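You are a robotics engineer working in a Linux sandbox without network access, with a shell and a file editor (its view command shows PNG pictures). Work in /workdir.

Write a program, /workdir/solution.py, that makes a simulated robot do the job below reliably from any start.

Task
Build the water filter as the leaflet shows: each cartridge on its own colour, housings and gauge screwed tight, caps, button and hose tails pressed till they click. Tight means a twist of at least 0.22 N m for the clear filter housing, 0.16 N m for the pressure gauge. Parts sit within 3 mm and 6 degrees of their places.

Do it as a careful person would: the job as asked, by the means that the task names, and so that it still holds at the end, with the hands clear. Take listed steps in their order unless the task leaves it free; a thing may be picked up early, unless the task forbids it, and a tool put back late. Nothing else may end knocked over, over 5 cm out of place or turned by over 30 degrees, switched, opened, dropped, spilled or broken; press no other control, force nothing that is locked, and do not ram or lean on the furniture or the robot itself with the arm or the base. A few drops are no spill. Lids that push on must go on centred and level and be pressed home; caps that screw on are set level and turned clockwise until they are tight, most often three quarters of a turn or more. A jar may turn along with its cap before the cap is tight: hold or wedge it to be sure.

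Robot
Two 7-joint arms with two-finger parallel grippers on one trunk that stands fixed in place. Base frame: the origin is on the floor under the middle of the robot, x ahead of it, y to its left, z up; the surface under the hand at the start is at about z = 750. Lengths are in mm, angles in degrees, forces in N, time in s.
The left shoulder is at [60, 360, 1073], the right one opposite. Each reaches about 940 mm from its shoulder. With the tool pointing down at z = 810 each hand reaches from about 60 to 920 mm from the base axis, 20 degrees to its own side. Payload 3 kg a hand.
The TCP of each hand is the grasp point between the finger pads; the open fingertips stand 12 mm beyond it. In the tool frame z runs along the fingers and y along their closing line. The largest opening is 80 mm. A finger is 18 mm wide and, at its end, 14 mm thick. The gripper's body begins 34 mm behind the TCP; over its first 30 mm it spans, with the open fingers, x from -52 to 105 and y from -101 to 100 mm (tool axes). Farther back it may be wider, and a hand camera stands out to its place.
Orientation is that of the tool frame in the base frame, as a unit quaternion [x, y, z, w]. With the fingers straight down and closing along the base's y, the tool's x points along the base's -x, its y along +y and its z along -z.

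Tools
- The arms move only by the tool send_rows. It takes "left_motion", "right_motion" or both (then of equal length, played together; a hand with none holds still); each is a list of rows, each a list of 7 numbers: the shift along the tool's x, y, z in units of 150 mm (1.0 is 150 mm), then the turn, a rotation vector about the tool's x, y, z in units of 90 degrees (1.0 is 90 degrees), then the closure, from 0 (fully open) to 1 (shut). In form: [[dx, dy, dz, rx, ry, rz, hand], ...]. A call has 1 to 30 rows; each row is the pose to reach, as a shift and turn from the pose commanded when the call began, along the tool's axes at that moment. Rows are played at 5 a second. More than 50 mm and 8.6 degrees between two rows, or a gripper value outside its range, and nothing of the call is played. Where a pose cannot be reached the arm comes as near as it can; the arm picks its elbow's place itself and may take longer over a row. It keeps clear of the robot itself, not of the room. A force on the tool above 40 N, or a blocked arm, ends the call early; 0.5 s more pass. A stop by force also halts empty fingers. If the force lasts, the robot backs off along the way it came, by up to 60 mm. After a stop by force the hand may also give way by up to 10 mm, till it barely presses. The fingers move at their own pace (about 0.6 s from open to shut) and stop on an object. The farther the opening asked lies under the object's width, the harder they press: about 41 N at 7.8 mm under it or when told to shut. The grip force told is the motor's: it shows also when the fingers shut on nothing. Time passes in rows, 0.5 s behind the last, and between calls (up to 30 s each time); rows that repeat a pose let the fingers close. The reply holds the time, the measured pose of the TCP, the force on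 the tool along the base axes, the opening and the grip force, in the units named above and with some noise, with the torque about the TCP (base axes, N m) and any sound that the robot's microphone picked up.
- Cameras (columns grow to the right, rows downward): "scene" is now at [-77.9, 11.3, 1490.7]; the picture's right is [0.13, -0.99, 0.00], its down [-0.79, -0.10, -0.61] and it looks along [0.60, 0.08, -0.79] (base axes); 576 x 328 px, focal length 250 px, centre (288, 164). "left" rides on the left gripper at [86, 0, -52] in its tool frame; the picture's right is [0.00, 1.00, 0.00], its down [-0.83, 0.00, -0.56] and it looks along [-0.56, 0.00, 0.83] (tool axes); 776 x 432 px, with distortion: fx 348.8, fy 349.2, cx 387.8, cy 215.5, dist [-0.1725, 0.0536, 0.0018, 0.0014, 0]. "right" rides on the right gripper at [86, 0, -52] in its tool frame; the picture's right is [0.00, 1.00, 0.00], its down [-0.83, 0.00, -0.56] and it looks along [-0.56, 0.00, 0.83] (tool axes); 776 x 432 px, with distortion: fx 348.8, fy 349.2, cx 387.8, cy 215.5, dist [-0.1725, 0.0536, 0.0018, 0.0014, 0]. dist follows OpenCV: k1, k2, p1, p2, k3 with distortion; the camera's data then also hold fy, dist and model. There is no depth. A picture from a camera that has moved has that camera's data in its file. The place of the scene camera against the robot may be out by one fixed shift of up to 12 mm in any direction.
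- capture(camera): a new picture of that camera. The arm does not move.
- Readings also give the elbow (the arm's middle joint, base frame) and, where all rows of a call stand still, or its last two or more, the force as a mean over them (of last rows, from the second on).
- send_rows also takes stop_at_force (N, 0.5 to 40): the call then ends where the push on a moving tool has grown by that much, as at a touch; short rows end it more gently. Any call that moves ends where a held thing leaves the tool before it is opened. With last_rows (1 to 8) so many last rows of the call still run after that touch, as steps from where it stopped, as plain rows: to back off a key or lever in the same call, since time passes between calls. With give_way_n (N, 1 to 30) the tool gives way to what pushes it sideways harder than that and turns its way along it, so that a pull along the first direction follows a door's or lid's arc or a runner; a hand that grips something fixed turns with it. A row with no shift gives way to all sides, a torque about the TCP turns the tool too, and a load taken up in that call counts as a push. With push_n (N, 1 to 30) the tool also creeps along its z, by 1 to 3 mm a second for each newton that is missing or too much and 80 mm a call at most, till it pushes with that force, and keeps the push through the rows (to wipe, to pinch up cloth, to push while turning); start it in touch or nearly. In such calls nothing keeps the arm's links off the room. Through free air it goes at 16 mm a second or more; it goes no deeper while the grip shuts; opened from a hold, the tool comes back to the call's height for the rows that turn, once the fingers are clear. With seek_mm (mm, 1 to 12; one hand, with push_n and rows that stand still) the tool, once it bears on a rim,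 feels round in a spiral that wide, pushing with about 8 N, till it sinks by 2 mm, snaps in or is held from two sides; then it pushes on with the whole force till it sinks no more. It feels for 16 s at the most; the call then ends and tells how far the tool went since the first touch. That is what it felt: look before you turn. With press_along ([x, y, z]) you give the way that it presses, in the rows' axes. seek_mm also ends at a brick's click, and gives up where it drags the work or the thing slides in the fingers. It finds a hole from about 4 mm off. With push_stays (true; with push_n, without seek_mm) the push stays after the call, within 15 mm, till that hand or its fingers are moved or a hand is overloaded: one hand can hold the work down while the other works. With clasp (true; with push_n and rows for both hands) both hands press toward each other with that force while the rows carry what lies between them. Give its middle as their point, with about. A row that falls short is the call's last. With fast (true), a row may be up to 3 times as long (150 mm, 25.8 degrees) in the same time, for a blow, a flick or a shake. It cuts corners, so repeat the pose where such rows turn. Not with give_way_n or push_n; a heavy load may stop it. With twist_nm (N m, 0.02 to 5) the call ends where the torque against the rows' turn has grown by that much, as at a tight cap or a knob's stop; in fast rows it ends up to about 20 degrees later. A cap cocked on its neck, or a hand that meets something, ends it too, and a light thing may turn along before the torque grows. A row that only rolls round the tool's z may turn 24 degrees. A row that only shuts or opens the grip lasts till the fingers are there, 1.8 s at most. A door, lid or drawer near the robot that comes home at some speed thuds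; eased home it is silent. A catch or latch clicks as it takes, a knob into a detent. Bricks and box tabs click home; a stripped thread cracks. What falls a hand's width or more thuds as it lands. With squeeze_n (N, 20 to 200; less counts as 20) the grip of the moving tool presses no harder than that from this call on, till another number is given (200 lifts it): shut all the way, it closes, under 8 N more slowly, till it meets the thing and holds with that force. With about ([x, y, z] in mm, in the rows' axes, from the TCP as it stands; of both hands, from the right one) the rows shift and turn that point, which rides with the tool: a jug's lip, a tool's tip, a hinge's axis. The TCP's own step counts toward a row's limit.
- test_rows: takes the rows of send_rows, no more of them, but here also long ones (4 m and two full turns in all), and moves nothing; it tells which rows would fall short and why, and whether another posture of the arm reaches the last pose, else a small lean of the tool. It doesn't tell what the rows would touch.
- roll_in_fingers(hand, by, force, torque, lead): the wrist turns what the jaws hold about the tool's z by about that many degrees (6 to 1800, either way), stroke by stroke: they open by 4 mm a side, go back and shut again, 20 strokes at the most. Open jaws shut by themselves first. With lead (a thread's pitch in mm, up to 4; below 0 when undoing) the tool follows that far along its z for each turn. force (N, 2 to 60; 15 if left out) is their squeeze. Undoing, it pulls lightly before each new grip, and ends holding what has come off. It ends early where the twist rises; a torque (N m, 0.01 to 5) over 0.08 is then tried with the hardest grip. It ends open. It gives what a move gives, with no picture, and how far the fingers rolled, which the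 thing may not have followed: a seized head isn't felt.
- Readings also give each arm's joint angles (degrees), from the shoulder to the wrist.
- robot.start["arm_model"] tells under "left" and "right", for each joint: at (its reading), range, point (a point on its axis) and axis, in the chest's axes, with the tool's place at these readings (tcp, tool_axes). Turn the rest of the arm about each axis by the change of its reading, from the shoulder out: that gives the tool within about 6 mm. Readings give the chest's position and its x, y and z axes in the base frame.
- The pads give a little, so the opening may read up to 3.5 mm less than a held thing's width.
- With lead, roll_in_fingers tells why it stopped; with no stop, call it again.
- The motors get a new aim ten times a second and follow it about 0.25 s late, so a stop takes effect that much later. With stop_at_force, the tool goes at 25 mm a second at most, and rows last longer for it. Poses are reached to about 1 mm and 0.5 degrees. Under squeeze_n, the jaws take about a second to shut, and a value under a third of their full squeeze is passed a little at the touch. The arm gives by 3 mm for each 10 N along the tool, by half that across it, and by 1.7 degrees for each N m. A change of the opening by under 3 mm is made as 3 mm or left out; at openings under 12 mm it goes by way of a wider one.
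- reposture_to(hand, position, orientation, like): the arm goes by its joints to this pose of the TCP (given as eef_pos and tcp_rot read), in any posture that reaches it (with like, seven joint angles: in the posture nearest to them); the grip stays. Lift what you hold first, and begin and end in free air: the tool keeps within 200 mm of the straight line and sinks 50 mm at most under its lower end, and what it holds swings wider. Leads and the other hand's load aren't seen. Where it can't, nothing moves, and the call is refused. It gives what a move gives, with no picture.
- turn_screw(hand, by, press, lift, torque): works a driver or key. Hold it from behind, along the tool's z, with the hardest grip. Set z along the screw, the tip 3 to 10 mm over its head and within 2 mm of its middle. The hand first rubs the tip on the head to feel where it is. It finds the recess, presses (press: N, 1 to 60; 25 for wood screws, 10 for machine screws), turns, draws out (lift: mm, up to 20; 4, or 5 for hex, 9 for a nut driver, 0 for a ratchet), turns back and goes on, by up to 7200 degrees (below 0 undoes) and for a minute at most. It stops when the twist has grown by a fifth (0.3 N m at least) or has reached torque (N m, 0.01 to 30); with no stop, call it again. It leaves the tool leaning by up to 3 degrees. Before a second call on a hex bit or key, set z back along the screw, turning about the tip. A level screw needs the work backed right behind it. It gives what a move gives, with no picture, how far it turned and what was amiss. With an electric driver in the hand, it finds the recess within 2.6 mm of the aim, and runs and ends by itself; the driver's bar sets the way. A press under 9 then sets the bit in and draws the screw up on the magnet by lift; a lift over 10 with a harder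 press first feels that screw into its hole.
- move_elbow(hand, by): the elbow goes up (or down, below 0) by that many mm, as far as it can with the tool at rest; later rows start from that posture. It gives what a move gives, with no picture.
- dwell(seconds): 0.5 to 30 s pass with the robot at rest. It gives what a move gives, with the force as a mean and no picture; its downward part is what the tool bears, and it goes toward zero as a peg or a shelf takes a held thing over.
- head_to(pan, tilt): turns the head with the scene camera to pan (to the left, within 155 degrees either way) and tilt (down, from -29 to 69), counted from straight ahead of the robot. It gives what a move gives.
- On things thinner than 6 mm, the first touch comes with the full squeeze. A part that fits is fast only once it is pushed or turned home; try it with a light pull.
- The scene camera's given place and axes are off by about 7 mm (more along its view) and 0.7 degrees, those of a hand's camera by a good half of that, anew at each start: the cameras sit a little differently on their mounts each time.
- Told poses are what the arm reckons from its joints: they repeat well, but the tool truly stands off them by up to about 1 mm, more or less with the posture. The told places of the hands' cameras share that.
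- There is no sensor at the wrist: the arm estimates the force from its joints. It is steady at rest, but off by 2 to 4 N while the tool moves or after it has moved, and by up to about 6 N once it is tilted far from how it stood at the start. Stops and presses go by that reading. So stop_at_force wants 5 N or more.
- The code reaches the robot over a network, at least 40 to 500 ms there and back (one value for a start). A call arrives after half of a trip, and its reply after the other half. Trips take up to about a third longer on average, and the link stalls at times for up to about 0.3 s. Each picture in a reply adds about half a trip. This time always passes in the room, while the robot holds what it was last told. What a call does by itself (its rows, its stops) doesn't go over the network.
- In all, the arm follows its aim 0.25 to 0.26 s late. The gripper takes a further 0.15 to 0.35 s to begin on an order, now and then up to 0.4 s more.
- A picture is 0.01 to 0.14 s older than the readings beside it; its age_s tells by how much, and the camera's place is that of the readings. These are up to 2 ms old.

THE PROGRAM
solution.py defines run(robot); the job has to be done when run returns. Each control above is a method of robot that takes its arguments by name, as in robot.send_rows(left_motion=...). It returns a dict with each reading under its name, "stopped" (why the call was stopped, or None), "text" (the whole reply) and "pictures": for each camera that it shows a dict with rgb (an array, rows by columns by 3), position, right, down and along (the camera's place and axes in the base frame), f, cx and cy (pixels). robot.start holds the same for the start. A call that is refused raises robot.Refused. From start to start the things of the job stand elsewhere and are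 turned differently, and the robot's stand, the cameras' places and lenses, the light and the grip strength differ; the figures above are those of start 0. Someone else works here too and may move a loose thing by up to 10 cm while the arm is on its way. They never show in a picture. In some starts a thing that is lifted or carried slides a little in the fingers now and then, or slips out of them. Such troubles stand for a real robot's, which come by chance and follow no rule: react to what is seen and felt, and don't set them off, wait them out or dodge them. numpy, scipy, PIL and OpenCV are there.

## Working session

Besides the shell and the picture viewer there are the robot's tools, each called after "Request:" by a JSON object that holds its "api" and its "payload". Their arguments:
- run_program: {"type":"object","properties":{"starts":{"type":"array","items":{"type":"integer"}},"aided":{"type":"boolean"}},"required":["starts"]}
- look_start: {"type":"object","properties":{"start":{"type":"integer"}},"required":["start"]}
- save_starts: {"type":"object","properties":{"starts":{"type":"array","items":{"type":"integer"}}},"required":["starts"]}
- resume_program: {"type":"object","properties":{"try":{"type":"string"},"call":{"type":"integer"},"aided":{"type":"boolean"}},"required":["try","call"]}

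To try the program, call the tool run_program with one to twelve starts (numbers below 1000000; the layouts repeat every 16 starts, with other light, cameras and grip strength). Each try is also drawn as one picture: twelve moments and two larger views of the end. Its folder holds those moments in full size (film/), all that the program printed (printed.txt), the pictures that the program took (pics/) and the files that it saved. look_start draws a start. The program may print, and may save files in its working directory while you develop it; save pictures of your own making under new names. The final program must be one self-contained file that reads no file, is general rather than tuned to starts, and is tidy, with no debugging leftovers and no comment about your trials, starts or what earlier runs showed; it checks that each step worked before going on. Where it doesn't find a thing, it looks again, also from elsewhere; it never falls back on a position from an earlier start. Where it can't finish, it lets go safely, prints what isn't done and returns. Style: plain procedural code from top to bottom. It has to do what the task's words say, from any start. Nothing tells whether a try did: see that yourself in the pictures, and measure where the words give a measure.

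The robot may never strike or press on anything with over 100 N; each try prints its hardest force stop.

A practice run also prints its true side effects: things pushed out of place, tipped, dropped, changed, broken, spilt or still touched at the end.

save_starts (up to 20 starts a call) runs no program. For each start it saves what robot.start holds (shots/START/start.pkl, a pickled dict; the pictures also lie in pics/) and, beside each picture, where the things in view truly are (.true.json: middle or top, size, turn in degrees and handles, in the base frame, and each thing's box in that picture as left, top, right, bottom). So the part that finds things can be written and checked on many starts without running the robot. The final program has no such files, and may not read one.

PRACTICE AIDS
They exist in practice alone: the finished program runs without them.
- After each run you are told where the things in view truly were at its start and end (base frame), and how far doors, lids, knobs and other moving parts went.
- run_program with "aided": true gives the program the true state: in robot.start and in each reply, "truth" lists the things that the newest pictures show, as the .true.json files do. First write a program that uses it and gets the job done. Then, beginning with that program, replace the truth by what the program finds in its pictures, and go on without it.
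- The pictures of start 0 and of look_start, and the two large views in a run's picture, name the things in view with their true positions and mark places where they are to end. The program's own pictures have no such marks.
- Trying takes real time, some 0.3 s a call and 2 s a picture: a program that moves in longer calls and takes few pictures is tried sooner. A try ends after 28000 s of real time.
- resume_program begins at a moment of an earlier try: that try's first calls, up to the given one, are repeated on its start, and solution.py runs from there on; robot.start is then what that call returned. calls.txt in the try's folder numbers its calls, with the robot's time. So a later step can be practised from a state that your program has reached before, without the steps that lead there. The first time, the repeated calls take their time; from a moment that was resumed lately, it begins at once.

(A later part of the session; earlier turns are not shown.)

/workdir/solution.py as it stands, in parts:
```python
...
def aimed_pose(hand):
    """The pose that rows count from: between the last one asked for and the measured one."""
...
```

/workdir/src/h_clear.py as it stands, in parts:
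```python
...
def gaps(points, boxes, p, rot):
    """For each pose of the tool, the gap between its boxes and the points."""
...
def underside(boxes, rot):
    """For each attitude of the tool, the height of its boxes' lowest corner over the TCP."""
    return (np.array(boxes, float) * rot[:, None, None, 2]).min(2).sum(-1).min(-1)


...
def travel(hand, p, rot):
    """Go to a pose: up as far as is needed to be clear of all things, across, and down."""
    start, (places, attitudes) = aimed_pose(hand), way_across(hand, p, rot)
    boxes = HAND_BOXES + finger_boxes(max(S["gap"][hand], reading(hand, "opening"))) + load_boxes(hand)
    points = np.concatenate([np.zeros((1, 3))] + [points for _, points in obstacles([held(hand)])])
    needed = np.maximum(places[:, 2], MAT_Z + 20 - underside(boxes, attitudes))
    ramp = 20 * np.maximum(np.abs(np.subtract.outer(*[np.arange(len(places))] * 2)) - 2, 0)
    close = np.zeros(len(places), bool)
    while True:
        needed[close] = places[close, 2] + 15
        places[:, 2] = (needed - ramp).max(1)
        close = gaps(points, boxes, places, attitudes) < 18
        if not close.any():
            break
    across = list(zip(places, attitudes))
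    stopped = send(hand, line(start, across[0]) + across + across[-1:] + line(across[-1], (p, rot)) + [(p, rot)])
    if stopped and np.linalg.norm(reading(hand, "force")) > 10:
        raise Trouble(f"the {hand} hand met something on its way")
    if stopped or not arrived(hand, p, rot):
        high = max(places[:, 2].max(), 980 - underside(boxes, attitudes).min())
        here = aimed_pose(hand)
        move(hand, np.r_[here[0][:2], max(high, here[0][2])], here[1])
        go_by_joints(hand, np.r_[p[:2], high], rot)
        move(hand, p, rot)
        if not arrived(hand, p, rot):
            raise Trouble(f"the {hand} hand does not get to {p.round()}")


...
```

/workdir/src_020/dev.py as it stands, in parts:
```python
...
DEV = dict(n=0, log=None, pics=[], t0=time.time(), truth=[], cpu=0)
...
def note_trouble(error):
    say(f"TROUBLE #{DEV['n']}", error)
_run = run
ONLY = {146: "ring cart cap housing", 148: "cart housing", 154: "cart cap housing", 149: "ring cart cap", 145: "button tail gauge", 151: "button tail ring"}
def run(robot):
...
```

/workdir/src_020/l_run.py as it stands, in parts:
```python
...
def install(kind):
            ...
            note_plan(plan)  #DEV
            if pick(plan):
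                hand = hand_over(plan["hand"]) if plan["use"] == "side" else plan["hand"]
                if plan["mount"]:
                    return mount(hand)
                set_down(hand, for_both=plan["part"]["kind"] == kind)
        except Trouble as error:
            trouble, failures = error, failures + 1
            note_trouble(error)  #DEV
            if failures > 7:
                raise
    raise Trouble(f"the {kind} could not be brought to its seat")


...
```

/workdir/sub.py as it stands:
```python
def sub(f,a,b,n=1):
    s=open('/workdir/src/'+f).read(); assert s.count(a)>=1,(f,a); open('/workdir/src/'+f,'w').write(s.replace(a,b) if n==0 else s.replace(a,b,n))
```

```bash
cd /workdir && python3 - <<'E'
from sub import sub
sub('h_clear.py','''        high = max(places[:, 2].max(), 980 - underside(boxes, attitudes).min())
        here = aimed_pose(hand)
''','''        high, here = 995 - underside(boxes, attitudes).min(), aimed_pose(hand)
''')
sub('h_clear.py','''    ramp = 20 * np.maximum(np.abs(np.subtract.outer(*[np.arange(len(places))] * 2)) - 2, 0)
    close = np.zeros(len(places), bool)
    while True:
        needed[close] = places[close, 2] + 15
        places[:, 2] = (needed - ramp).max(1)
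        close = gaps(points, boxes, places, attitudes) < 18
        if not close.any():
            break
''','''    count = np.arange(len(places))
    ramp = 20 * np.maximum(np.abs(count - count[:, None]) - 2, 0)
    while True:
        places[:, 2] = (needed - ramp).max(1)
        close = gaps(points, boxes, places, attitudes) < 18
        if not close.any():
            break
        needed[close] = places[close, 2] + 15
''')
sub('l_run.py','''            note_trouble(error)  #DEV
            if failures > 7:
                raise
''','''            note_trouble(error)  #DEV
            if failures > 7:
                raise
            print(f"Trying again because {error}.")
''')
sub('dev.py','ONLY = {146: "ring cart cap housing", 148: "cart housing", 154: "cart cap housing", 149: "ring cart cap", 145: "button tail gauge", 151: "button tail ring"}','ONLY = {}')
E
cat > final.sh <<'E'
#!/bin/bash
# final.sh : solution.py = sources without dev lines
cd /workdir; cat src/[a-y]_*.py | grep -v '#DEV' > solution.py; python3 -m py_compile solution.py; python3 lint.py solution.py
E
cat > lint.py <<'E'
import ast,sys,builtins,symtable
src=open(sys.argv[1]).read();top=symtable.symtable(src,'s','exec')
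defined={s.get_name() for s in top.get_symbols() if s.is_assigned() or s.is_imported() or s.is_namespace()}
used={s.get_name() for s in top.get_symbols() if s.is_referenced()}
def walk(t):
    for c in t.get_children():
        for s in c.get_symbols():
            if s.is_global() and s.is_referenced(): used.add(s.get_name())
        walk(c)
walk(top)
print('undefined',used-defined-set(dir(builtins)),'unused',defined-used-{'run'})
tree=ast.parse(src)
for f in ast.walk(tree):
    if isinstance(f,ast.FunctionDef):
        st={n.id for n in ast.walk(f) if isinstance(n,ast.Name) and isinstance(n.ctx,ast.Store)}|{a.arg for a in f.args.args}
        ld={n.id for n in ast.walk(f) if isinstance(n,ast.Name) and isinstance(n.ctx,ast.Load)}
        if st-ld-{'_'}: print('unused local',f.name,st-ld-{'_'})
        sh=(st&defined)-{'colour','_'}
        if sh: print('shadows',f.name,sh)
print('lines',len(src.splitlines()),'longest',max(map(len,src.splitlines())))
E
chmod +x final.sh; ./final.sh; ./mk.sh; time python3 t18.py 102 100 | cut -c1-420
```

```text
undefined set() unused set()
shadows calibrate {'turned'}
shadows new_thing {'kind'}
shadows things_of {'kind'}
shadows height_of {'kind'}
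shadows radius_of {'kind'}
shadows own_tubes {'kind'}
shadows resting {'kind'}
shadows stencils {'inside'}
shadows guesses {'kind'}
shadows find {'kind'}
shadows take_stock {'kind'}
shadows grasps {'kind'}
shadows set_down {'kind'}
shadows seat_line {'kind'}
shadows seat_taken {'kind'}
shadows see_on_seat {'kind'}
shadows mounting {'kind'}
shadows sight {'kind'}
shadows screw {'kind'}
shadows fasten {'kind'}
shadows next_move {'kind'}
shadows install {'kind'}
shadows run {'kind'}
shadows misses {'turned'}
lines 1743 longest 157
6 button:Lo44* button:Re1 tail:Ls11 white:Le2* tail:Ls9 gauge:Le5 stroke135 ring:Le11 ring:Re8 ring:Re7 white:Le1 black:Le0 orange:Le0 cap:Le0 cap:Re1 cap:Re1 housing:Le4 stroke135 housing:Rs14 stroke135 housing:Ls14 stroke135 {'rows': 2322, 'calls': 221} cpu 28
4 button:Re14 tail:Lo59* tail:Rs11 orange:Le0* tail:Ro61* tail:Ls8 gauge:Re5 stroke135 ring:Re7 ring:Re7 ring:Re10 white:Ls8 housing:Ls9* black:Ls16 orange:Re0 cap:Re0 cap:Re0 cap:Re6 housing:Re4 stroke135 housing:Rs13 stroke135 housing:Ls14 stroke135 {'rows': 2844, 'calls': 264} cpu 35
real	0m39.077s
user	1m9.045s
sys	0m0.958s
```

```bash
cd /workdir && cat > rep.sh <<'E'
#!/bin/bash
# rep.sh RUN : troubles etc. of a batch
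for d in /workdir/runs/$1_start*; do k=${d##*start}; echo "== $k (L$((k%16))) $(grep -h ^END $d/log.txt) $(tail -1 $d/printed.txt | cut -c1-100)"
grep -h "^TROUBLE\|CRASH\|^PLAN.*finish" $d/log.txt | cut -c1-150; grep -h "^STOCK" $d/log.txt | grep -o "MISSING {.\+}" | sort | uniq -c
grep -h "^stroke" $d/log.txt | grep "snug True" | awk '{printf "%s %s %s; ", substr($2,1,1),$6,$13}'; echo "staged $(grep -c STAGE $d/log.txt)"; grep "40 N\|heard: thud\|crack\|out of reach" $d/log.txt | sed -E 's/ rt=[0-9]+//; s/, /,/g; s/F\[.*q7=-?[0-9]+//' | cut -c1-130; done
E
chmod +x rep.sh
```

```text
(no output)
```

Request:
{"api": "run_program", "payload": {"starts": [176,177,178,180,181,185,186,187,188,189,190,191], "aided": true}}

```text
start 176: the program ran to its end; ended at 1423 s after 658 calls; force stops 0; side effects: none; picture: runs/021_start176/film.png
truly, at the start (base frame, mm): blue filter base middle [564.0, 43.0, 790.0], turned 95.0 degrees; red sealing ring middle [398.0, -250.0, 772.0], turned -90.0 degrees; white sediment cartridge middle [423.0, 427.0, 810.0], turned 132.0 degrees; red sealing ring middle [490.0, -250.0, 772.0], turned -90.0 degrees; black carbon cartridge middle [601.0, 307.0, 810.0], turned -173.0 degrees; red sealing ring middle [582.0, -250.0, 772.0], turned -90.0 degrees; orange resin cartridge middle [418.0, 19.0, 810.0], turned 58.0 degrees; brass hose tail middle [434.0, -84.0, 766.0], turned -46.0 degrees; brass hose tail middle [333.0, -34.0, 761.0], turned -178.0 degrees; yellow air vent button middle [386.0, 319.0, 766.0], turned 132.0 degrees; pressure gauge middle [337.0, -332.0, 766.0], turned 172.0 degrees; green end cap middle [493.0, -142.0, 764.0], turned -58.0 degrees; green end cap middle [367.0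, -102.0, 764.0], turned 37.0 degrees; green end cap middle [663.0, -138.0, 757.0], turned 153.0 degrees; clear filter housing middle [354.0, 384.0, 784.0], turned -15.0 degrees; clear filter housing middle [374.0, 119.0, 784.0], turned -124.0 degrees
truly, at the end (base frame, mm): blue filter base middle [565.0, 42.0, 790.0], turned 96.0 degrees; red sealing ring middle [536.0, 124.0, 790.0], turned -59.0 degrees; white sediment cartridge middle [552.0, -45.0, 856.0], turned 132.0 degrees; red sealing ring middle [543.0, 41.0, 790.0], turned -92.0 degrees; black carbon cartridge middle [545.0, 40.0, 856.0], turned -172.0 degrees; red sealing ring middle [551.0, -44.0, 790.0], turned -107.0 degrees; orange resin cartridge middle [535.0, 125.0, 856.0], turned 58.0 degrees; brass hose tail middle [597.0, 154.0, 806.0], turned 92.0 degrees; brass hose tail middle [618.0, -61.0, 806.0], turned -132.0 degrees; yellow air vent button middle [603.0, 89.0, 796.0], turned 103.0 degrees; pressure gauge middle [612.0, 4.0, 802.0], turned 135.0 degrees; green end cap middle [552.0, -45.0, 909.0], turned -45.0 degrees; green end cap middle [545.0, 40.0, 909.0], turned 36.0 degrees; green end cap middle [535.0, 125.0, 909.0], turned 152.0 degrees; clear filter housing middle [552.0, -45.0, 868.0], turned -140.0 degrees; clear filter housing middle [536.0, 125.0, 868.0], turned -34.0 degrees
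Trying again because the fingers did not get the cap.
The water filter is built.

start 177: the program ran to its end; ended at 1413 s after 657 calls; force stops 0; side effects: none; picture: runs/021_start177/film.png
truly, at the start (base frame, mm): blue filter base middle [698.0, 3.0, 789.0], turned 87.0 degrees; red sealing ring middle [486.0, -343.0, 772.0], turned -91.0 degrees; white sediment cartridge middle [571.0, 193.0, 810.0], turned -9.0 degrees; red sealing ring middle [578.0, -345.0, 772.0], turned -91.0 degrees; black carbon cartridge middle [701.0, 192.0, 810.0], turned 42.0 degrees; red sealing ring middle [670.0, -347.0, 772.0], turned -91.0 degrees; orange resin cartridge middle [449.0, 211.0, 810.0], turned 144.0 degrees; brass hose tail middle [580.0, 72.0, 766.0], turned 59.0 degrees; brass hose tail middle [503.0, 10.0, 766.0], turned 149.0 degrees; yellow air vent button middle [519.0, -194.0, 766.0], turned -16.0 degrees; pressure gauge middle [506.0, -74.0, 772.0], turned 164.0 degrees; green end cap middle [436.0, 78.0, 763.0], turned 64.0 degrees; green end cap middle [587.0, -209.0, 764.0], turned 21.0 degrees; green end cap middle [692.0, -191.0, 764.0], turned -113.0 degrees; clear filter housing middle [469.0, 345.0, 783.0], turned -10.0 degrees; clear filter housing middle [583.0, 326.0, 784.0], turned 104.0 degrees
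truly, at the end (base frame, mm): blue filter base middle [701.0, -6.0, 789.0], turned 88.0 degrees; red sealing ring middle [682.0, 80.0, 789.0], turned -179.0 degrees; white sediment cartridge middle [680.0, -90.0, 856.0], turned -8.0 degrees; red sealing ring middle [677.0, -90.0, 789.0], turned -89.0 degrees; black carbon cartridge middle [682.0, -5.0, 856.0], turned 42.0 degrees; red sealing ring middle [679.0, -6.0, 789.0], turned -90.0 degrees; orange resin cartridge middle [685.0, 80.0, 856.0], turned 144.0 degrees; brass hose tail middle [747.0, 101.0, 803.0], turned -29.0 degrees; brass hose tail middle [741.0, -115.0, 803.0], turned 119.0 degrees; yellow air vent button middle [745.0, 36.0, 794.0], turned -14.0 degrees; pressure gauge middle [743.0, -49.0, 800.0], turned -120.0 degrees; green end cap middle [686.0, 80.0, 908.0], turned 60.0 degrees; green end cap middle [682.0, -90.0, 908.0], turned 22.0 degrees; green end cap middle [684.0, -5.0, 908.0], turned -114.0 degrees; clear filter housing middle [684.0, 80.0, 868.0], turned -76.0 degrees; clear filter housing middle [680.0, -90.0, 868.0], turned 85.0 degrees
truly, parts that move: clothes peg jaw turns from 0 (shut) to 18 (open) degrees: -0 at the start, -0 to -0 on the way, -0 at the end; clothes peg jaw turns from 0 (shut) to 18 (open) degrees: -0 at the start, -0 to -0 on the way, -0 at the end; clothes peg jaw turns from 0 (shut) to 18 (open) degrees: -0 at the start, -0 to -0 on the way, -0 at the end
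Trying again because the fingers do not get down beside the tail.
Trying again because the ring has slipped.
The water filter is built.

start 178: the program ran to its end; ended at 1259 s after 587 calls; force stops 0; side effects: none; picture: runs/021_start178/film.png
truly, at the start (base frame, mm): blue filter base middle [525.0, 12.0, 790.0], turned -91.0 degrees; red sealing ring middle [390.0, -296.0, 772.0], turned -91.0 degrees; white sediment cartridge middle [539.0, 351.0, 810.0], turned -83.0 degrees; red sealing ring middle [482.0, -297.0, 772.0], turned -91.0 degrees; black carbon cartridge middle [653.0, 174.0, 803.0], turned 50.0 degrees; red sealing ring middle [574.0, -298.0, 772.0], turned -91.0 degrees; orange resin cartridge middle [540.0, 202.0, 810.0], turned 25.0 degrees; brass hose tail middle [358.0, 280.0, 766.0], turned 53.0 degrees; brass hose tail middle [417.0, -134.0, 766.0], turned 47.0 degrees; yellow air vent button middle [431.0, 170.0, 766.0], turned 169.0 degrees; pressure gauge middle [414.0, -57.0, 772.0], turned -146.0 degrees; green end cap middle [336.0, -21.0, 763.0], turned 94.0 degrees; green end cap middle [443.0, -177.0, 764.0], turned 54.0 degrees; green end cap middle [660.0, -205.0, 757.0], turned -16.0 degrees; clear filter housing middle [362.0, 72.0, 784.0], turned 55.0 degrees; clear filter housing middle [455.0, 357.0, 784.0], turned -17.0 degrees
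truly, at the end (base frame, mm): blue filter base middle [527.0, 10.0, 790.0], turned -90.0 degrees; red sealing ring middle [549.0, -74.0, 790.0], turned -90.0 degrees; white sediment cartridge middle [548.0, 95.0, 856.0], turned -81.0 degrees; red sealing ring middle [547.0, 10.0, 790.0], turned -86.0 degrees; black carbon cartridge middle [548.0, 9.0, 856.0], turned 50.0 degrees; red sealing ring middle [547.0, 95.0, 790.0], turned -45.0 degrees; orange resin cartridge middle [549.0, -75.0, 856.0], turned 26.0 degrees; brass hose tail middle [485.0, -99.0, 806.0], turned -119.0 degrees; yellow air vent button middle [484.0, -33.0, 796.0], turned 169.0 degrees; pressure gauge middle [484.0, 52.0, 802.0], turned -146.0 degrees; green end cap middle [549.0, -75.0, 909.0], turned 110.0 degrees; green end cap middle [548.0, 9.0, 909.0], turned 55.0 degrees; clear filter housing middle [548.0, 95.0, 868.0], turned -70.0 degrees; clear filter housing middle [548.0, 10.0, 868.0], turned 108.0 degrees; clear filter housing middle [548.0, -75.0, 868.0], turned 108.0 degrees; clothes peg jaw middle [550.0, -679.0, 860.0], turned to -0.0 degrees (shut 0.0, open 18.0)
truly, parts that move: clothes peg jaw turns from 0 (shut) to 18 (open) degrees: -0 at the start, -0 to -0 on the way, -0 at the end
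The water filter is built.

start 180: the program ran to its end; ended at 845 s after 349 calls; force stops 1, the hardest at 40 N; side effects: none; picture: runs/021_start180/film.png
truly, at the start (base frame, mm): blue filter base middle [530.0, 110.0, 790.0], turned -90.0 degrees; red sealing ring middle [398.0, -200.0, 772.0], turned -90.0 degrees; white sediment cartridge middle [497.0, 547.0, 766.0], turned -5.0 degrees; red sealing ring middle [490.0, -200.0, 772.0], turned -90.0 degrees; black carbon cartridge middle [703.0, 411.0, 767.0], turned -84.0 degrees; red sealing ring middle [582.0, -200.0, 772.0], turned -90.0 degrees; orange resin cartridge middle [407.0, 9.0, 810.0], turned -169.0 degrees; brass hose tail middle [405.0, 115.0, 766.0], turned 29.0 degrees; brass hose tail middle [461.0, -54.0, 766.0], turned -86.0 degrees; yellow air vent button middle [335.0, 376.0, 758.0], turned 143.0 degrees; pressure gauge middle [351.0, 78.0, 772.0], turned -135.0 degrees; green end cap middle [413.0, -55.0, 764.0], turned -162.0 degrees; green end cap middle [332.0, -16.0, 757.0], turned 157.0 degrees; green end cap middle [668.0, -181.0, 757.0], turned -5.0 degrees; clear filter housing middle [327.0, 614.0, 777.0], turned -79.0 degrees; clear filter housing middle [325.0, 219.0, 781.0], turned -127.0 degrees
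truly, at the end (base frame, mm): blue filter base middle [530.0, 109.0, 790.0], turned -90.0 degrees; red sealing ring middle [550.0, 25.0, 790.0], turned -71.0 degrees; white sediment cartridge middle [497.0, 547.0, 766.0], turned -5.0 degrees; red sealing ring middle [551.0, 110.0, 790.0], turned -90.0 degrees; black carbon cartridge middle [703.0, 411.0, 767.0], turned -84.0 degrees; red sealing ring middle [551.0, 195.0, 790.0], turned -92.0 degrees; orange resin cartridge middle [536.0, -109.0, 810.0], turned -169.0 degrees; brass hose tail middle [487.0, 218.0, 806.0], turned -92.0 degrees; brass hose tail middle [487.0, 2.0, 806.0], turned 42.0 degrees; yellow air vent button middle [487.0, 67.0, 796.0], turned 144.0 degrees; pressure gauge middle [487.0, 152.0, 802.0], turned -30.0 degrees; green end cap middle [413.0, -55.0, 764.0], turned -162.0 degrees; green end cap middle [332.0, -16.0, 757.0], turned 157.0 degrees; green end cap middle [668.0, -181.0, 757.0], turned -5.0 degrees; clear filter housing middle [327.0, 614.0, 777.0], turned -79.0 degrees; clear filter housing middle [325.0, 219.0, 781.0], turned -126.0 degrees
Stopped because the white could not be brought to its seat. Not done: white (white), black (black), orange (orange), cap (white), cap (black), cap (orange), housing (white), housing (black), housing (orange)

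start 181: the program ran to its end; ended at 2250 s after 887 calls; force stops 1, the hardest at 40 N; side effects: filter housing on the floor; picture: runs/021_start181/film.png
truly, at the start (base frame, mm): blue filter base middle [481.0, 51.0, 790.0], turned -78.0 degrees; red sealing ring middle [353.0, -289.0, 772.0], turned -90.0 degrees; white sediment cartridge middle [450.0, 255.0, 810.0], turned 104.0 degrees; red sealing ring middle [445.0, -290.0, 772.0], turned -90.0 degrees; black carbon cartridge middle [565.0, 258.0, 810.0], turned -7.0 degrees; red sealing ring middle [537.0, -291.0, 772.0], turned -90.0 degrees; orange resin cartridge middle [398.0, 268.0, 810.0], turned -13.0 degrees; brass hose tail middle [330.0, 189.0, 766.0], turned -82.0 degrees; brass hose tail middle [333.0, 117.0, 766.0], turned -98.0 degrees; yellow air vent button middle [330.0, -6.0, 766.0], turned 113.0 degrees; pressure gauge middle [379.0, -152.0, 772.0], turned 86.0 degrees; green end cap middle [329.0, -134.0, 764.0], turned -172.0 degrees; green end cap middle [467.0, -149.0, 764.0], turned 166.0 degrees; green end cap middle [597.0, -200.0, 762.0], turned 164.0 degrees; clear filter housing middle [322.0, 340.0, 784.0], turned 12.0 degrees; clear filter housing middle [431.0, 402.0, 783.0], turned 39.0 degrees
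truly, at the end (base frame, mm): blue filter base middle [481.0, 52.0, 790.0], turned -78.0 degrees; red sealing ring middle [519.0, -27.0, 790.0], turned -85.0 degrees; white sediment cartridge middle [484.0, 140.0, 856.0], turned 104.0 degrees; red sealing ring middle [501.0, 56.0, 790.0], turned -59.0 degrees; black carbon cartridge middle [501.0, 56.0, 856.0], turned -8.0 degrees; orange resin cartridge middle [519.0, -27.0, 856.0], turned -13.0 degrees; brass hose tail middle [462.0, -63.0, 806.0], turned -119.0 degrees; brass hose tail middle [417.0, 149.0, 806.0], turned -152.0 degrees; yellow air vent button middle [448.0, 2.0, 796.0], turned 113.0 degrees; pressure gauge middle [430.0, 85.0, 802.0], turned 86.0 degrees; green end cap middle [484.0, 140.0, 909.0], turned 166.0 degrees; green end cap middle [519.0, -27.0, 909.0], turned -106.0 degrees; clear filter housing middle [-89.0, 599.0, 27.0], turned 104.0 degrees; clear filter housing middle [502.0, 56.0, 868.0], turned 108.0 degrees; clear filter housing middle [484.0, 140.0, 868.0], turned 107.0 degrees; clothes peg jaw middle [500.0, -679.0, 860.0], turned to -0.0 degrees (shut 0.0, open 18.0)
truly, parts that move: clothes peg jaw turns from 0 (shut) to 18 (open) degrees: -0 at the start, -0 to -0 on the way, -0 at the end
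Trying again because the housing is not to be seen.
Trying again because the housing is not to be seen.
Trying again because the housing is not to be seen.
Trying again because the housing is not to be seen.
Trying again because the housing is not to be seen.
Trying again because the housing is not to be seen.
Trying again because the housing is not to be seen.
Stopped because the housing is not to be seen. Not done: housing (orange)

start 185: the program ran to its end; ended at 858 s after 343 calls; force stops 1, the hardest at 40 N; side effects: none; picture: runs/021_start185/film.png
truly, at the start (base frame, mm): blue filter base middle [530.0, 110.0, 790.0], turned -90.0 degrees; red sealing ring middle [398.0, -200.0, 772.0], turned -90.0 degrees; white sediment cartridge middle [398.0, 203.0, 810.0], turned -95.0 degrees; red sealing ring middle [490.0, -200.0, 772.0], turned -90.0 degrees; black carbon cartridge middle [616.0, 292.0, 810.0], turned 164.0 degrees; red sealing ring middle [582.0, -200.0, 772.0], turned -90.0 degrees; orange resin cartridge middle [422.0, 277.0, 810.0], turned -17.0 degrees; brass hose tail middle [388.0, -40.0, 766.0], turned -135.0 degrees; pressure gauge middle [377.0, 111.0, 772.0], turned -34.0 degrees; green end cap middle [335.0, -53.0, 761.0], turned -160.0 degrees; green end cap middle [432.0, -62.0, 764.0], turned -78.0 degrees; green end cap middle [609.0, -89.0, 764.0], turned 135.0 degrees; clear filter housing middle [401.0, 400.0, 785.0], turned 79.0 degrees; clear filter housing middle [495.0, 288.0, 833.0], turned 86.0 degrees; clear filter housing middle [620.0, 390.0, 784.0], turned 63.0 degrees; water filter leaflet middle [812.0, 124.0, 883.0], turned -90.0 degrees
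truly, at the end (base frame, mm): blue filter base middle [533.0, 109.0, 790.0], turned -92.0 degrees; red sealing ring middle [553.0, 24.0, 790.0], turned -90.0 degrees; white sediment cartridge middle [756.0, -125.0, 766.0], turned 61.0 degrees; black carbon cartridge middle [616.0, 292.0, 810.0], turned 164.0 degrees; red sealing ring middle [555.0, 109.0, 790.0], turned -90.0 degrees; orange resin cartridge middle [671.0, -320.0, 803.0], turned -17.0 degrees; brass hose tail middle [487.0, 3.0, 806.0], turned -119.0 degrees; brass hose tail middle [494.0, 219.0, 806.0], turned 91.0 degrees; yellow air vent button middle [489.0, 68.0, 796.0], turned -16.0 degrees; pressure gauge middle [492.0, 153.0, 802.0], turned -36.0 degrees; green end cap middle [335.0, -53.0, 761.0], turned -161.0 degrees; green end cap middle [432.0, -62.0, 764.0], turned -78.0 degrees; green end cap middle [609.0, -89.0, 764.0], turned 135.0 degrees; clear filter housing middle [401.0, 400.0, 785.0], turned 79.0 degrees; clear filter housing middle [490.0, 565.0, 826.0], turned 85.0 degrees; clear filter housing middle [621.0, 390.0, 784.0], turned 63.0 degrees
Trying again because the white has slipped.
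Trying again because no hand can get at the white.
Trying again because no hand can get at the white.
Trying again because no hand can get at the white.
Trying again because no hand can get at the white.
Trying again because no hand can get at the white.
Trying again because no hand can get at the white.
Stopped because no hand can get at the white. Not done: white (white), black (black), orange (orange), cap (white), cap (black), cap (orange), housing (white), housing (black), housing (orange)

start 186: the program ran to its end; ended at 777 s after 351 calls; force stops 0; side effects: none; picture: runs/021_start186/film.png
truly, at the start (base frame, mm): blue filter base middle [656.0, 37.0, 790.0], turned -92.0 degrees; red sealing ring middle [498.0, -250.0, 772.0], turned -90.0 degrees; white sediment cartridge middle [528.0, 486.0, 766.0], turned 0.0 degrees; red sealing ring middle [590.0, -250.0, 772.0], turned -90.0 degrees; black carbon cartridge middle [730.0, 309.0, 810.0], turned 72.0 degrees; red sealing ring middle [682.0, -250.0, 772.0], turned -90.0 degrees; orange resin cartridge middle [457.0, -14.0, 810.0], turned 32.0 degrees; brass hose tail middle [504.0, 147.0, 766.0], turned -58.0 degrees; brass hose tail middle [432.0, -214.0, 762.0], turned 179.0 degrees; yellow air vent button middle [553.0, 255.0, 766.0], turned 176.0 degrees; pressure gauge middle [467.0, -111.0, 772.0], turned 123.0 degrees; green end cap middle [515.0, 195.0, 764.0], turned -22.0 degrees; green end cap middle [559.0, -142.0, 764.0], turned 92.0 degrees; green end cap middle [746.0, -160.0, 761.0], turned 61.0 degrees; clear filter housing middle [477.0, 356.0, 785.0], turned 6.0 degrees; clear filter housing middle [616.0, 339.0, 785.0], turned 16.0 degrees
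truly, at the end (base frame, mm): blue filter base middle [656.0, 38.0, 790.0], turned -92.0 degrees; red sealing ring middle [498.0, -250.0, 772.0], turned -90.0 degrees; white sediment cartridge middle [528.0, 486.0, 766.0], turned 0.0 degrees; red sealing ring middle [679.0, 124.0, 800.0], turned -11.0 degrees; black carbon cartridge middle [730.0, 309.0, 810.0], turned 72.0 degrees; red sealing ring middle [682.0, -250.0, 772.0], turned -90.0 degrees; orange resin cartridge middle [457.0, -14.0, 810.0], turned 32.0 degrees; brass hose tail middle [617.0, 147.0, 806.0], turned 117.0 degrees; brass hose tail middle [609.0, -69.0, 806.0], turned -85.0 degrees; yellow air vent button middle [612.0, -3.0, 796.0], turned 174.0 degrees; pressure gauge middle [615.0, 81.0, 802.0], turned 18.0 degrees; green end cap middle [515.0, 195.0, 764.0], turned -22.0 degrees; green end cap middle [559.0, -142.0, 764.0], turned 92.0 degrees; green end cap middle [747.0, -160.0, 761.0], turned 60.0 degrees; clear filter housing middle [478.0, 357.0, 785.0], turned 6.0 degrees; clear filter housing middle [616.0, 339.0, 785.0], turned 16.0 degrees
Trying again because the ring does not sit at its place.
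Trying again because the ring does not sit at its place.
Trying again because the ring does not sit at its place.
Trying again because the ring does not sit at its place.
Trying again because the ring does not sit at its place.
Trying again because the ring does not sit at its place.
Trying again because the ring does not sit at its place.
Stopped because the ring does not sit at its place. Not done: ring (white), ring (black), ring (orange), white (white), black (black), orange (orange), cap (white), cap (black), cap (orange), housing (white), housing (black), housing (orange)

start 187: the program ran to its end; ended at 1363 s after 624 calls; force stops 1, the hardest at 40 N; side effects: none; picture: runs/021_start187/film.png
truly, at the start (base frame, mm): blue filter base middle [581.0, -100.0, 790.0], turned 91.0 degrees; red sealing ring middle [406.0, -412.0, 772.0], turned -91.0 degrees; white sediment cartridge middle [421.0, -181.0, 810.0], turned 84.0 degrees; red sealing ring middle [498.0, -413.0, 772.0], turned -91.0 degrees; black carbon cartridge middle [611.0, 74.0, 810.0], turned 59.0 degrees; red sealing ring middle [590.0, -415.0, 772.0], turned -91.0 degrees; orange resin cartridge middle [510.0, 132.0, 810.0], turned 42.0 degrees; brass hose tail middle [381.0, -21.0, 766.0], turned -137.0 degrees; brass hose tail middle [341.0, -162.0, 761.0], turned -138.0 degrees; yellow air vent button middle [362.0, -111.0, 766.0], turned 130.0 degrees; pressure gauge middle [411.0, 37.0, 772.0], turned -173.0 degrees; green end cap middle [336.0, -201.0, 757.0], turned 58.0 degrees; green end cap middle [497.0, -273.0, 764.0], turned -11.0 degrees; green end cap middle [637.0, -289.0, 764.0], turned 58.0 degrees; clear filter housing middle [397.0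, 198.0, 784.0], turned 26.0 degrees; clear filter housing middle [495.0, 234.0, 784.0], turned -62.0 degrees
truly, at the end (base frame, mm): blue filter base middle [582.0, -102.0, 790.0], turned 91.0 degrees; red sealing ring middle [559.0, -17.0, 790.0], turned -89.0 degrees; white sediment cartridge middle [563.0, -187.0, 856.0], turned 84.0 degrees; red sealing ring middle [561.0, -102.0, 790.0], turned -90.0 degrees; black carbon cartridge middle [561.0, -102.0, 856.0], turned 60.0 degrees; red sealing ring middle [562.0, -187.0, 790.0], turned -105.0 degrees; orange resin cartridge middle [559.0, -18.0, 856.0], turned 43.0 degrees; brass hose tail middle [628.0, -209.0, 806.0], turned 85.0 degrees; brass hose tail middle [622.0, 7.0, 806.0], turned 4.0 degrees; yellow air vent button middle [624.0, -58.0, 796.0], turned 146.0 degrees; pressure gauge middle [626.0, -143.0, 802.0], turned -173.0 degrees; green end cap middle [559.0, -18.0, 909.0], turned 58.0 degrees; green end cap middle [563.0, -187.0, 909.0], turned -11.0 degrees; green end cap middle [561.0, -102.0, 909.0], turned 58.0 degrees; clear filter housing middle [561.0, -103.0, 868.0], turned -73.0 degrees; clear filter housing middle [563.0, -188.0, 868.0], turned 85.0 degrees
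Trying again because send_rows was refused: 32 is not a number from 1 to 30.
The water filter is built.

start 188: the program ran to its end; ended at 1419 s after 627 calls; force stops 0; side effects: none; picture: runs/021_start188/film.png
truly, at the start (base frame, mm): blue filter base middle [537.0, 19.0, 790.0], turned -89.0 degrees; red sealing ring middle [410.0, -293.0, 772.0], turned -89.0 degrees; white sediment cartridge middle [511.0, 257.0, 810.0], turned -178.0 degrees; red sealing ring middle [502.0, -292.0, 772.0], turned -89.0 degrees; black carbon cartridge middle [632.0, 189.0, 810.0], turned -79.0 degrees; red sealing ring middle [594.0, -290.0, 772.0], turned -89.0 degrees; orange resin cartridge middle [499.0, 206.0, 810.0], turned 1.0 degrees; brass hose tail middle [457.0, 205.0, 766.0], turned -68.0 degrees; brass hose tail middle [417.0, 154.0, 766.0], turned -47.0 degrees; yellow air vent button middle [325.0, 321.0, 760.0], turned -83.0 degrees; pressure gauge middle [332.0, -220.0, 764.0], turned -3.0 degrees; green end cap middle [367.0, -145.0, 764.0], turned -115.0 degrees; green end cap middle [405.0, -192.0, 764.0], turned 146.0 degrees; green end cap middle [605.0, -178.0, 764.0], turned -165.0 degrees; clear filter housing middle [414.0, 356.0, 784.0], turned -98.0 degrees; clear filter housing middle [367.0, 41.0, 784.0], turned -146.0 degrees
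truly, at the end (base frame, mm): blue filter base middle [539.0, 14.0, 790.0], turned -90.0 degrees; red sealing ring middle [560.0, -71.0, 790.0], turned -71.0 degrees; white sediment cartridge middle [560.0, 99.0, 856.0], turned -178.0 degrees; red sealing ring middle [559.0, 13.0, 790.0], turned -89.0 degrees; black carbon cartridge middle [560.0, 14.0, 856.0], turned -79.0 degrees; red sealing ring middle [560.0, 98.0, 790.0], turned -87.0 degrees; orange resin cartridge middle [560.0, -72.0, 856.0], turned 1.0 degrees; brass hose tail middle [495.0, -94.0, 806.0], turned -125.0 degrees; yellow air vent button middle [496.0, -28.0, 796.0], turned -90.0 degrees; pressure gauge middle [496.0, 57.0, 802.0], turned -5.0 degrees; green end cap middle [560.0, -72.0, 909.0], turned -115.0 degrees; green end cap middle [560.0, 14.0, 909.0], turned 146.0 degrees; clear filter housing middle [560.0, -71.0, 868.0], turned 130.0 degrees; clear filter housing middle [560.0, 14.0, 868.0], turned -96.0 degrees; clear filter housing middle [560.0, 99.0, 868.0], turned 62.0 degrees; clothes peg jaw middle [550.0, -679.0, 860.0], turned to -0.0 degrees (shut 0.0, open 18.0)
truly, parts that move: clothes peg jaw turns from 0 (shut) to 18 (open) degrees: -0 at the start, -0 to -0 on the way, -0 at the end
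Trying again because reposture_to was refused: it found no way there; nothing moved.
The water filter is built.

start 189: the program ran to its end; ended at 1413 s after 652 calls; force stops 0; side effects: none; picture: runs/021_start189/film.png
truly, at the start (base frame, mm): blue filter base middle [499.0, -47.0, 790.0], turned -73.0 degrees; red sealing ring middle [348.0, -350.0, 772.0], turned -90.0 degrees; white sediment cartridge middle [398.0, 217.0, 810.0], turned 180.0 degrees; red sealing ring middle [440.0, -350.0, 772.0], turned -90.0 degrees; black carbon cartridge middle [497.0, 395.0, 767.0], turned 179.0 degrees; red sealing ring middle [532.0, -350.0, 772.0], turned -90.0 degrees; orange resin cartridge middle [314.0, -109.0, 810.0], turned 37.0 degrees; brass hose tail middle [293.0, 214.0, 764.0], turned -174.0 degrees; brass hose tail middle [333.0, 22.0, 766.0], turned 57.0 degrees; yellow air vent button middle [358.0, -196.0, 766.0], turned -120.0 degrees; pressure gauge middle [412.0, -229.0, 772.0], turned -7.0 degrees; green end cap middle [487.0, -228.0, 764.0], turned 119.0 degrees; green end cap middle [280.0, -38.0, 757.0], turned -143.0 degrees; green end cap middle [610.0, -250.0, 757.0], turned 158.0 degrees; clear filter housing middle [310.0, 286.0, 784.0], turned 55.0 degrees; clear filter housing middle [347.0, 104.0, 784.0], turned 102.0 degrees
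truly, at the end (base frame, mm): blue filter base middle [499.0, -48.0, 790.0], turned -75.0 degrees; red sealing ring middle [542.0, -123.0, 790.0], turned -91.0 degrees; white sediment cartridge middle [498.0, 40.0, 856.0], turned 180.0 degrees; red sealing ring middle [520.0, -42.0, 790.0], turned -75.0 degrees; black carbon cartridge middle [519.0, -42.0, 856.0], turned 41.0 degrees; red sealing ring middle [497.0, 39.0, 790.0], turned -91.0 degrees; orange resin cartridge middle [542.0, -124.0, 856.0], turned 37.0 degrees; brass hose tail middle [486.0, -163.0, 806.0], turned -122.0 degrees; brass hose tail middle [429.0, 45.0, 806.0], turned -93.0 degrees; yellow air vent button middle [469.0, -100.0, 796.0], turned -93.0 degrees; pressure gauge middle [447.0, -18.0, 802.0], turned -9.0 degrees; green end cap middle [519.0, -42.0, 909.0], turned 117.0 degrees; green end cap middle [542.0, -124.0, 909.0], turned -145.0 degrees; clear filter housing middle [497.0, 40.0, 868.0], turned -117.0 degrees; clear filter housing middle [542.0, -124.0, 868.0], turned -96.0 degrees; clear filter housing middle [520.0, -42.0, 868.0], turned 29.0 degrees
Trying again because the fingers do not get down beside the tail.
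Trying again because the tail is not where it was.
The water filter is built.

start 190: the program ran to its end; ended at 1670 s after 731 calls; force stops 1, the hardest at 40 N; side effects: none; picture: runs/021_start190/film.png
truly, at the start (base frame, mm): blue filter base middle [480.0, 60.0, 790.0], turned -90.0 degrees; red sealing ring middle [348.0, -250.0, 772.0], turned -90.0 degrees; white sediment cartridge middle [440.0, 272.0, 810.0], turned -90.0 degrees; red sealing ring middle [440.0, -250.0, 772.0], turned -90.0 degrees; black carbon cartridge middle [607.0, 210.0, 803.0], turned 68.0 degrees; red sealing ring middle [532.0, -250.0, 772.0], turned -90.0 degrees; orange resin cartridge middle [383.0, 268.0, 810.0], turned 13.0 degrees; brass hose tail middle [451.0, 473.0, 758.0], turned -120.0 degrees; brass hose tail middle [308.0, 88.0, 766.0], turned 29.0 degrees; yellow air vent button middle [374.0, 47.0, 766.0], turned 90.0 degrees; pressure gauge middle [343.0, 205.0, 772.0], turned 28.0 degrees; green end cap middle [290.0, -108.0, 763.0], turned 105.0 degrees; green end cap middle [299.0, -166.0, 764.0], turned 44.0 degrees; green end cap middle [563.0, -133.0, 764.0], turned 128.0 degrees; clear filter housing middle [308.0, 308.0, 785.0], turned -27.0 degrees; clear filter housing middle [465.0, 343.0, 785.0], turned -28.0 degrees
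truly, at the end (base frame, mm): blue filter base middle [481.0, 60.0, 790.0], turned -90.0 degrees; red sealing ring middle [501.0, -25.0, 790.0], turned -92.0 degrees; white sediment cartridge middle [503.0, 145.0, 856.0], turned -90.0 degrees; red sealing ring middle [502.0, 60.0, 790.0], turned -72.0 degrees; black carbon cartridge middle [502.0, 60.0, 856.0], turned 68.0 degrees; orange resin cartridge middle [502.0, -25.0, 856.0], turned 13.0 degrees; brass hose tail middle [437.0, -48.0, 806.0], turned -150.0 degrees; yellow air vent button middle [438.0, 18.0, 796.0], turned 90.0 degrees; pressure gauge middle [438.0, 103.0, 802.0], turned 55.0 degrees; green end cap middle [502.0, -25.0, 909.0], turned 108.0 degrees; clear filter housing middle [501.0, -25.0, 868.0], turned -49.0 degrees; clear filter housing middle [503.0, 145.0, 868.0], turned 60.0 degrees; clear filter housing middle [502.0, 60.0, 868.0], turned 106.0 degrees; clothes peg jaw middle [500.0, -629.0, 860.0], turned to -0.0 degrees (shut 0.0, open 18.0); clothes peg middle [511.0, -629.0, 860.0], turned -89.0 degrees; clothes peg jaw middle [539.0, -629.0, 860.0], turned to -0.0 degrees (shut 0.0, open 18.0)
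truly, parts that move: clothes peg jaw turns from 0 (shut) to 18 (open) degrees: -0 at the start, -0 to -0 on the way, -0 at the end; clothes peg jaw turns from 0 (shut) to 18 (open) degrees: -0 at the start, -0 to -0 on the way, -0 at the end
Trying again because the gauge has slipped.
Trying again because the gauge has slipped.
Trying again because the gauge is not where it was.
Trying again because the gauge is not where it was.
Trying again because the fingers did not get the gauge.
Trying again because the gauge has slipped.
Trying again because the gauge is not where it was.
The water filter is built.

start 191: the program ran to its end; ended at 279 s after 132 calls; force stops 1, the hardest at 40 N; side effects: filter housing is still touched; picture: runs/021_start191/film.png
truly, at the start (base frame, mm): blue filter base middle [528.0, -99.0, 790.0], turned -1.0 degrees; red sealing ring middle [392.0, -388.0, 772.0], turned -90.0 degrees; white sediment cartridge middle [349.0, 15.0, 810.0], turned 104.0 degrees; red sealing ring middle [484.0, -388.0, 772.0], turned -90.0 degrees; black carbon cartridge middle [553.0, 160.0, 810.0], turned 22.0 degrees; red sealing ring middle [576.0, -389.0, 772.0], turned -90.0 degrees; orange resin cartridge middle [527.0, 255.0, 810.0], turned -168.0 degrees; brass hose tail middle [425.0, 214.0, 766.0], turned -18.0 degrees; brass hose tail middle [409.0, 88.0, 766.0], turned -65.0 degrees; yellow air vent button middle [526.0, -269.0, 766.0], turned 68.0 degrees; pressure gauge middle [345.0, 191.0, 772.0], turned -115.0 degrees; green end cap middle [373.0, -222.0, 764.0], turned -168.0 degrees; green end cap middle [484.0, -244.0, 764.0], turned -171.0 degrees; green end cap middle [654.0, -385.0, 757.0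], turned 56.0 degrees; clear filter housing middle [356.0, 266.0, 784.0], turned -60.0 degrees; clear filter housing middle [453.0, 275.0, 833.0], turned -179.0 degrees
truly, at the end (base frame, mm): blue filter base middle [528.0, -99.0, 790.0], turned -1.0 degrees; red sealing ring middle [393.0, -388.0, 772.0], turned -90.0 degrees; white sediment cartridge middle [349.0, 15.0, 810.0], turned 104.0 degrees; red sealing ring middle [485.0, -388.0, 772.0], turned -90.0 degrees; black carbon cartridge middle [553.0, 160.0, 810.0], turned 22.0 degrees; red sealing ring middle [577.0, -389.0, 772.0], turned -90.0 degrees; orange resin cartridge middle [527.0, 255.0, 810.0], turned -168.0 degrees; brass hose tail middle [425.0, 214.0, 766.0], turned -18.0 degrees; brass hose tail middle [419.0, -140.0, 806.0], turned 86.0 degrees; yellow air vent button middle [570.0, -142.0, 796.0], turned 69.0 degrees; pressure gauge middle [345.0, 191.0, 772.0], turned -115.0 degrees; green end cap middle [373.0, -221.0, 764.0], turned -168.0 degrees; green end cap middle [484.0, -244.0, 764.0], turned -171.0 degrees; green end cap middle [654.0, -385.0, 757.0], turned 56.0 degrees; clear filter housing middle [710.0, 159.0, 1051.0], turned -104.0 degrees; clear filter housing middle [453.0, 275.0, 833.0], turned -179.0 degrees
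Trying again because the left hand was stopped on its way.
Trying again because the left hand was stopped on its way.
Trying again because the left hand was stopped on its way.
Trying again because the left hand was stopped on its way.
Trying again because the left hand was stopped on its way.
Trying again because the left hand was stopped on its way.
Trying again because the left hand was stopped on its way.
Stopped because the left hand was stopped on its way. Not done: tail (out), gauge (gauge), ring (white), ring (black), ring (orange), white (white), black (black), orange (orange), cap (white), cap (black), cap (orange), housing (white), housing (black), housing (orange)
The hands could not be taken clear: the left hand was stopped on its way.
```

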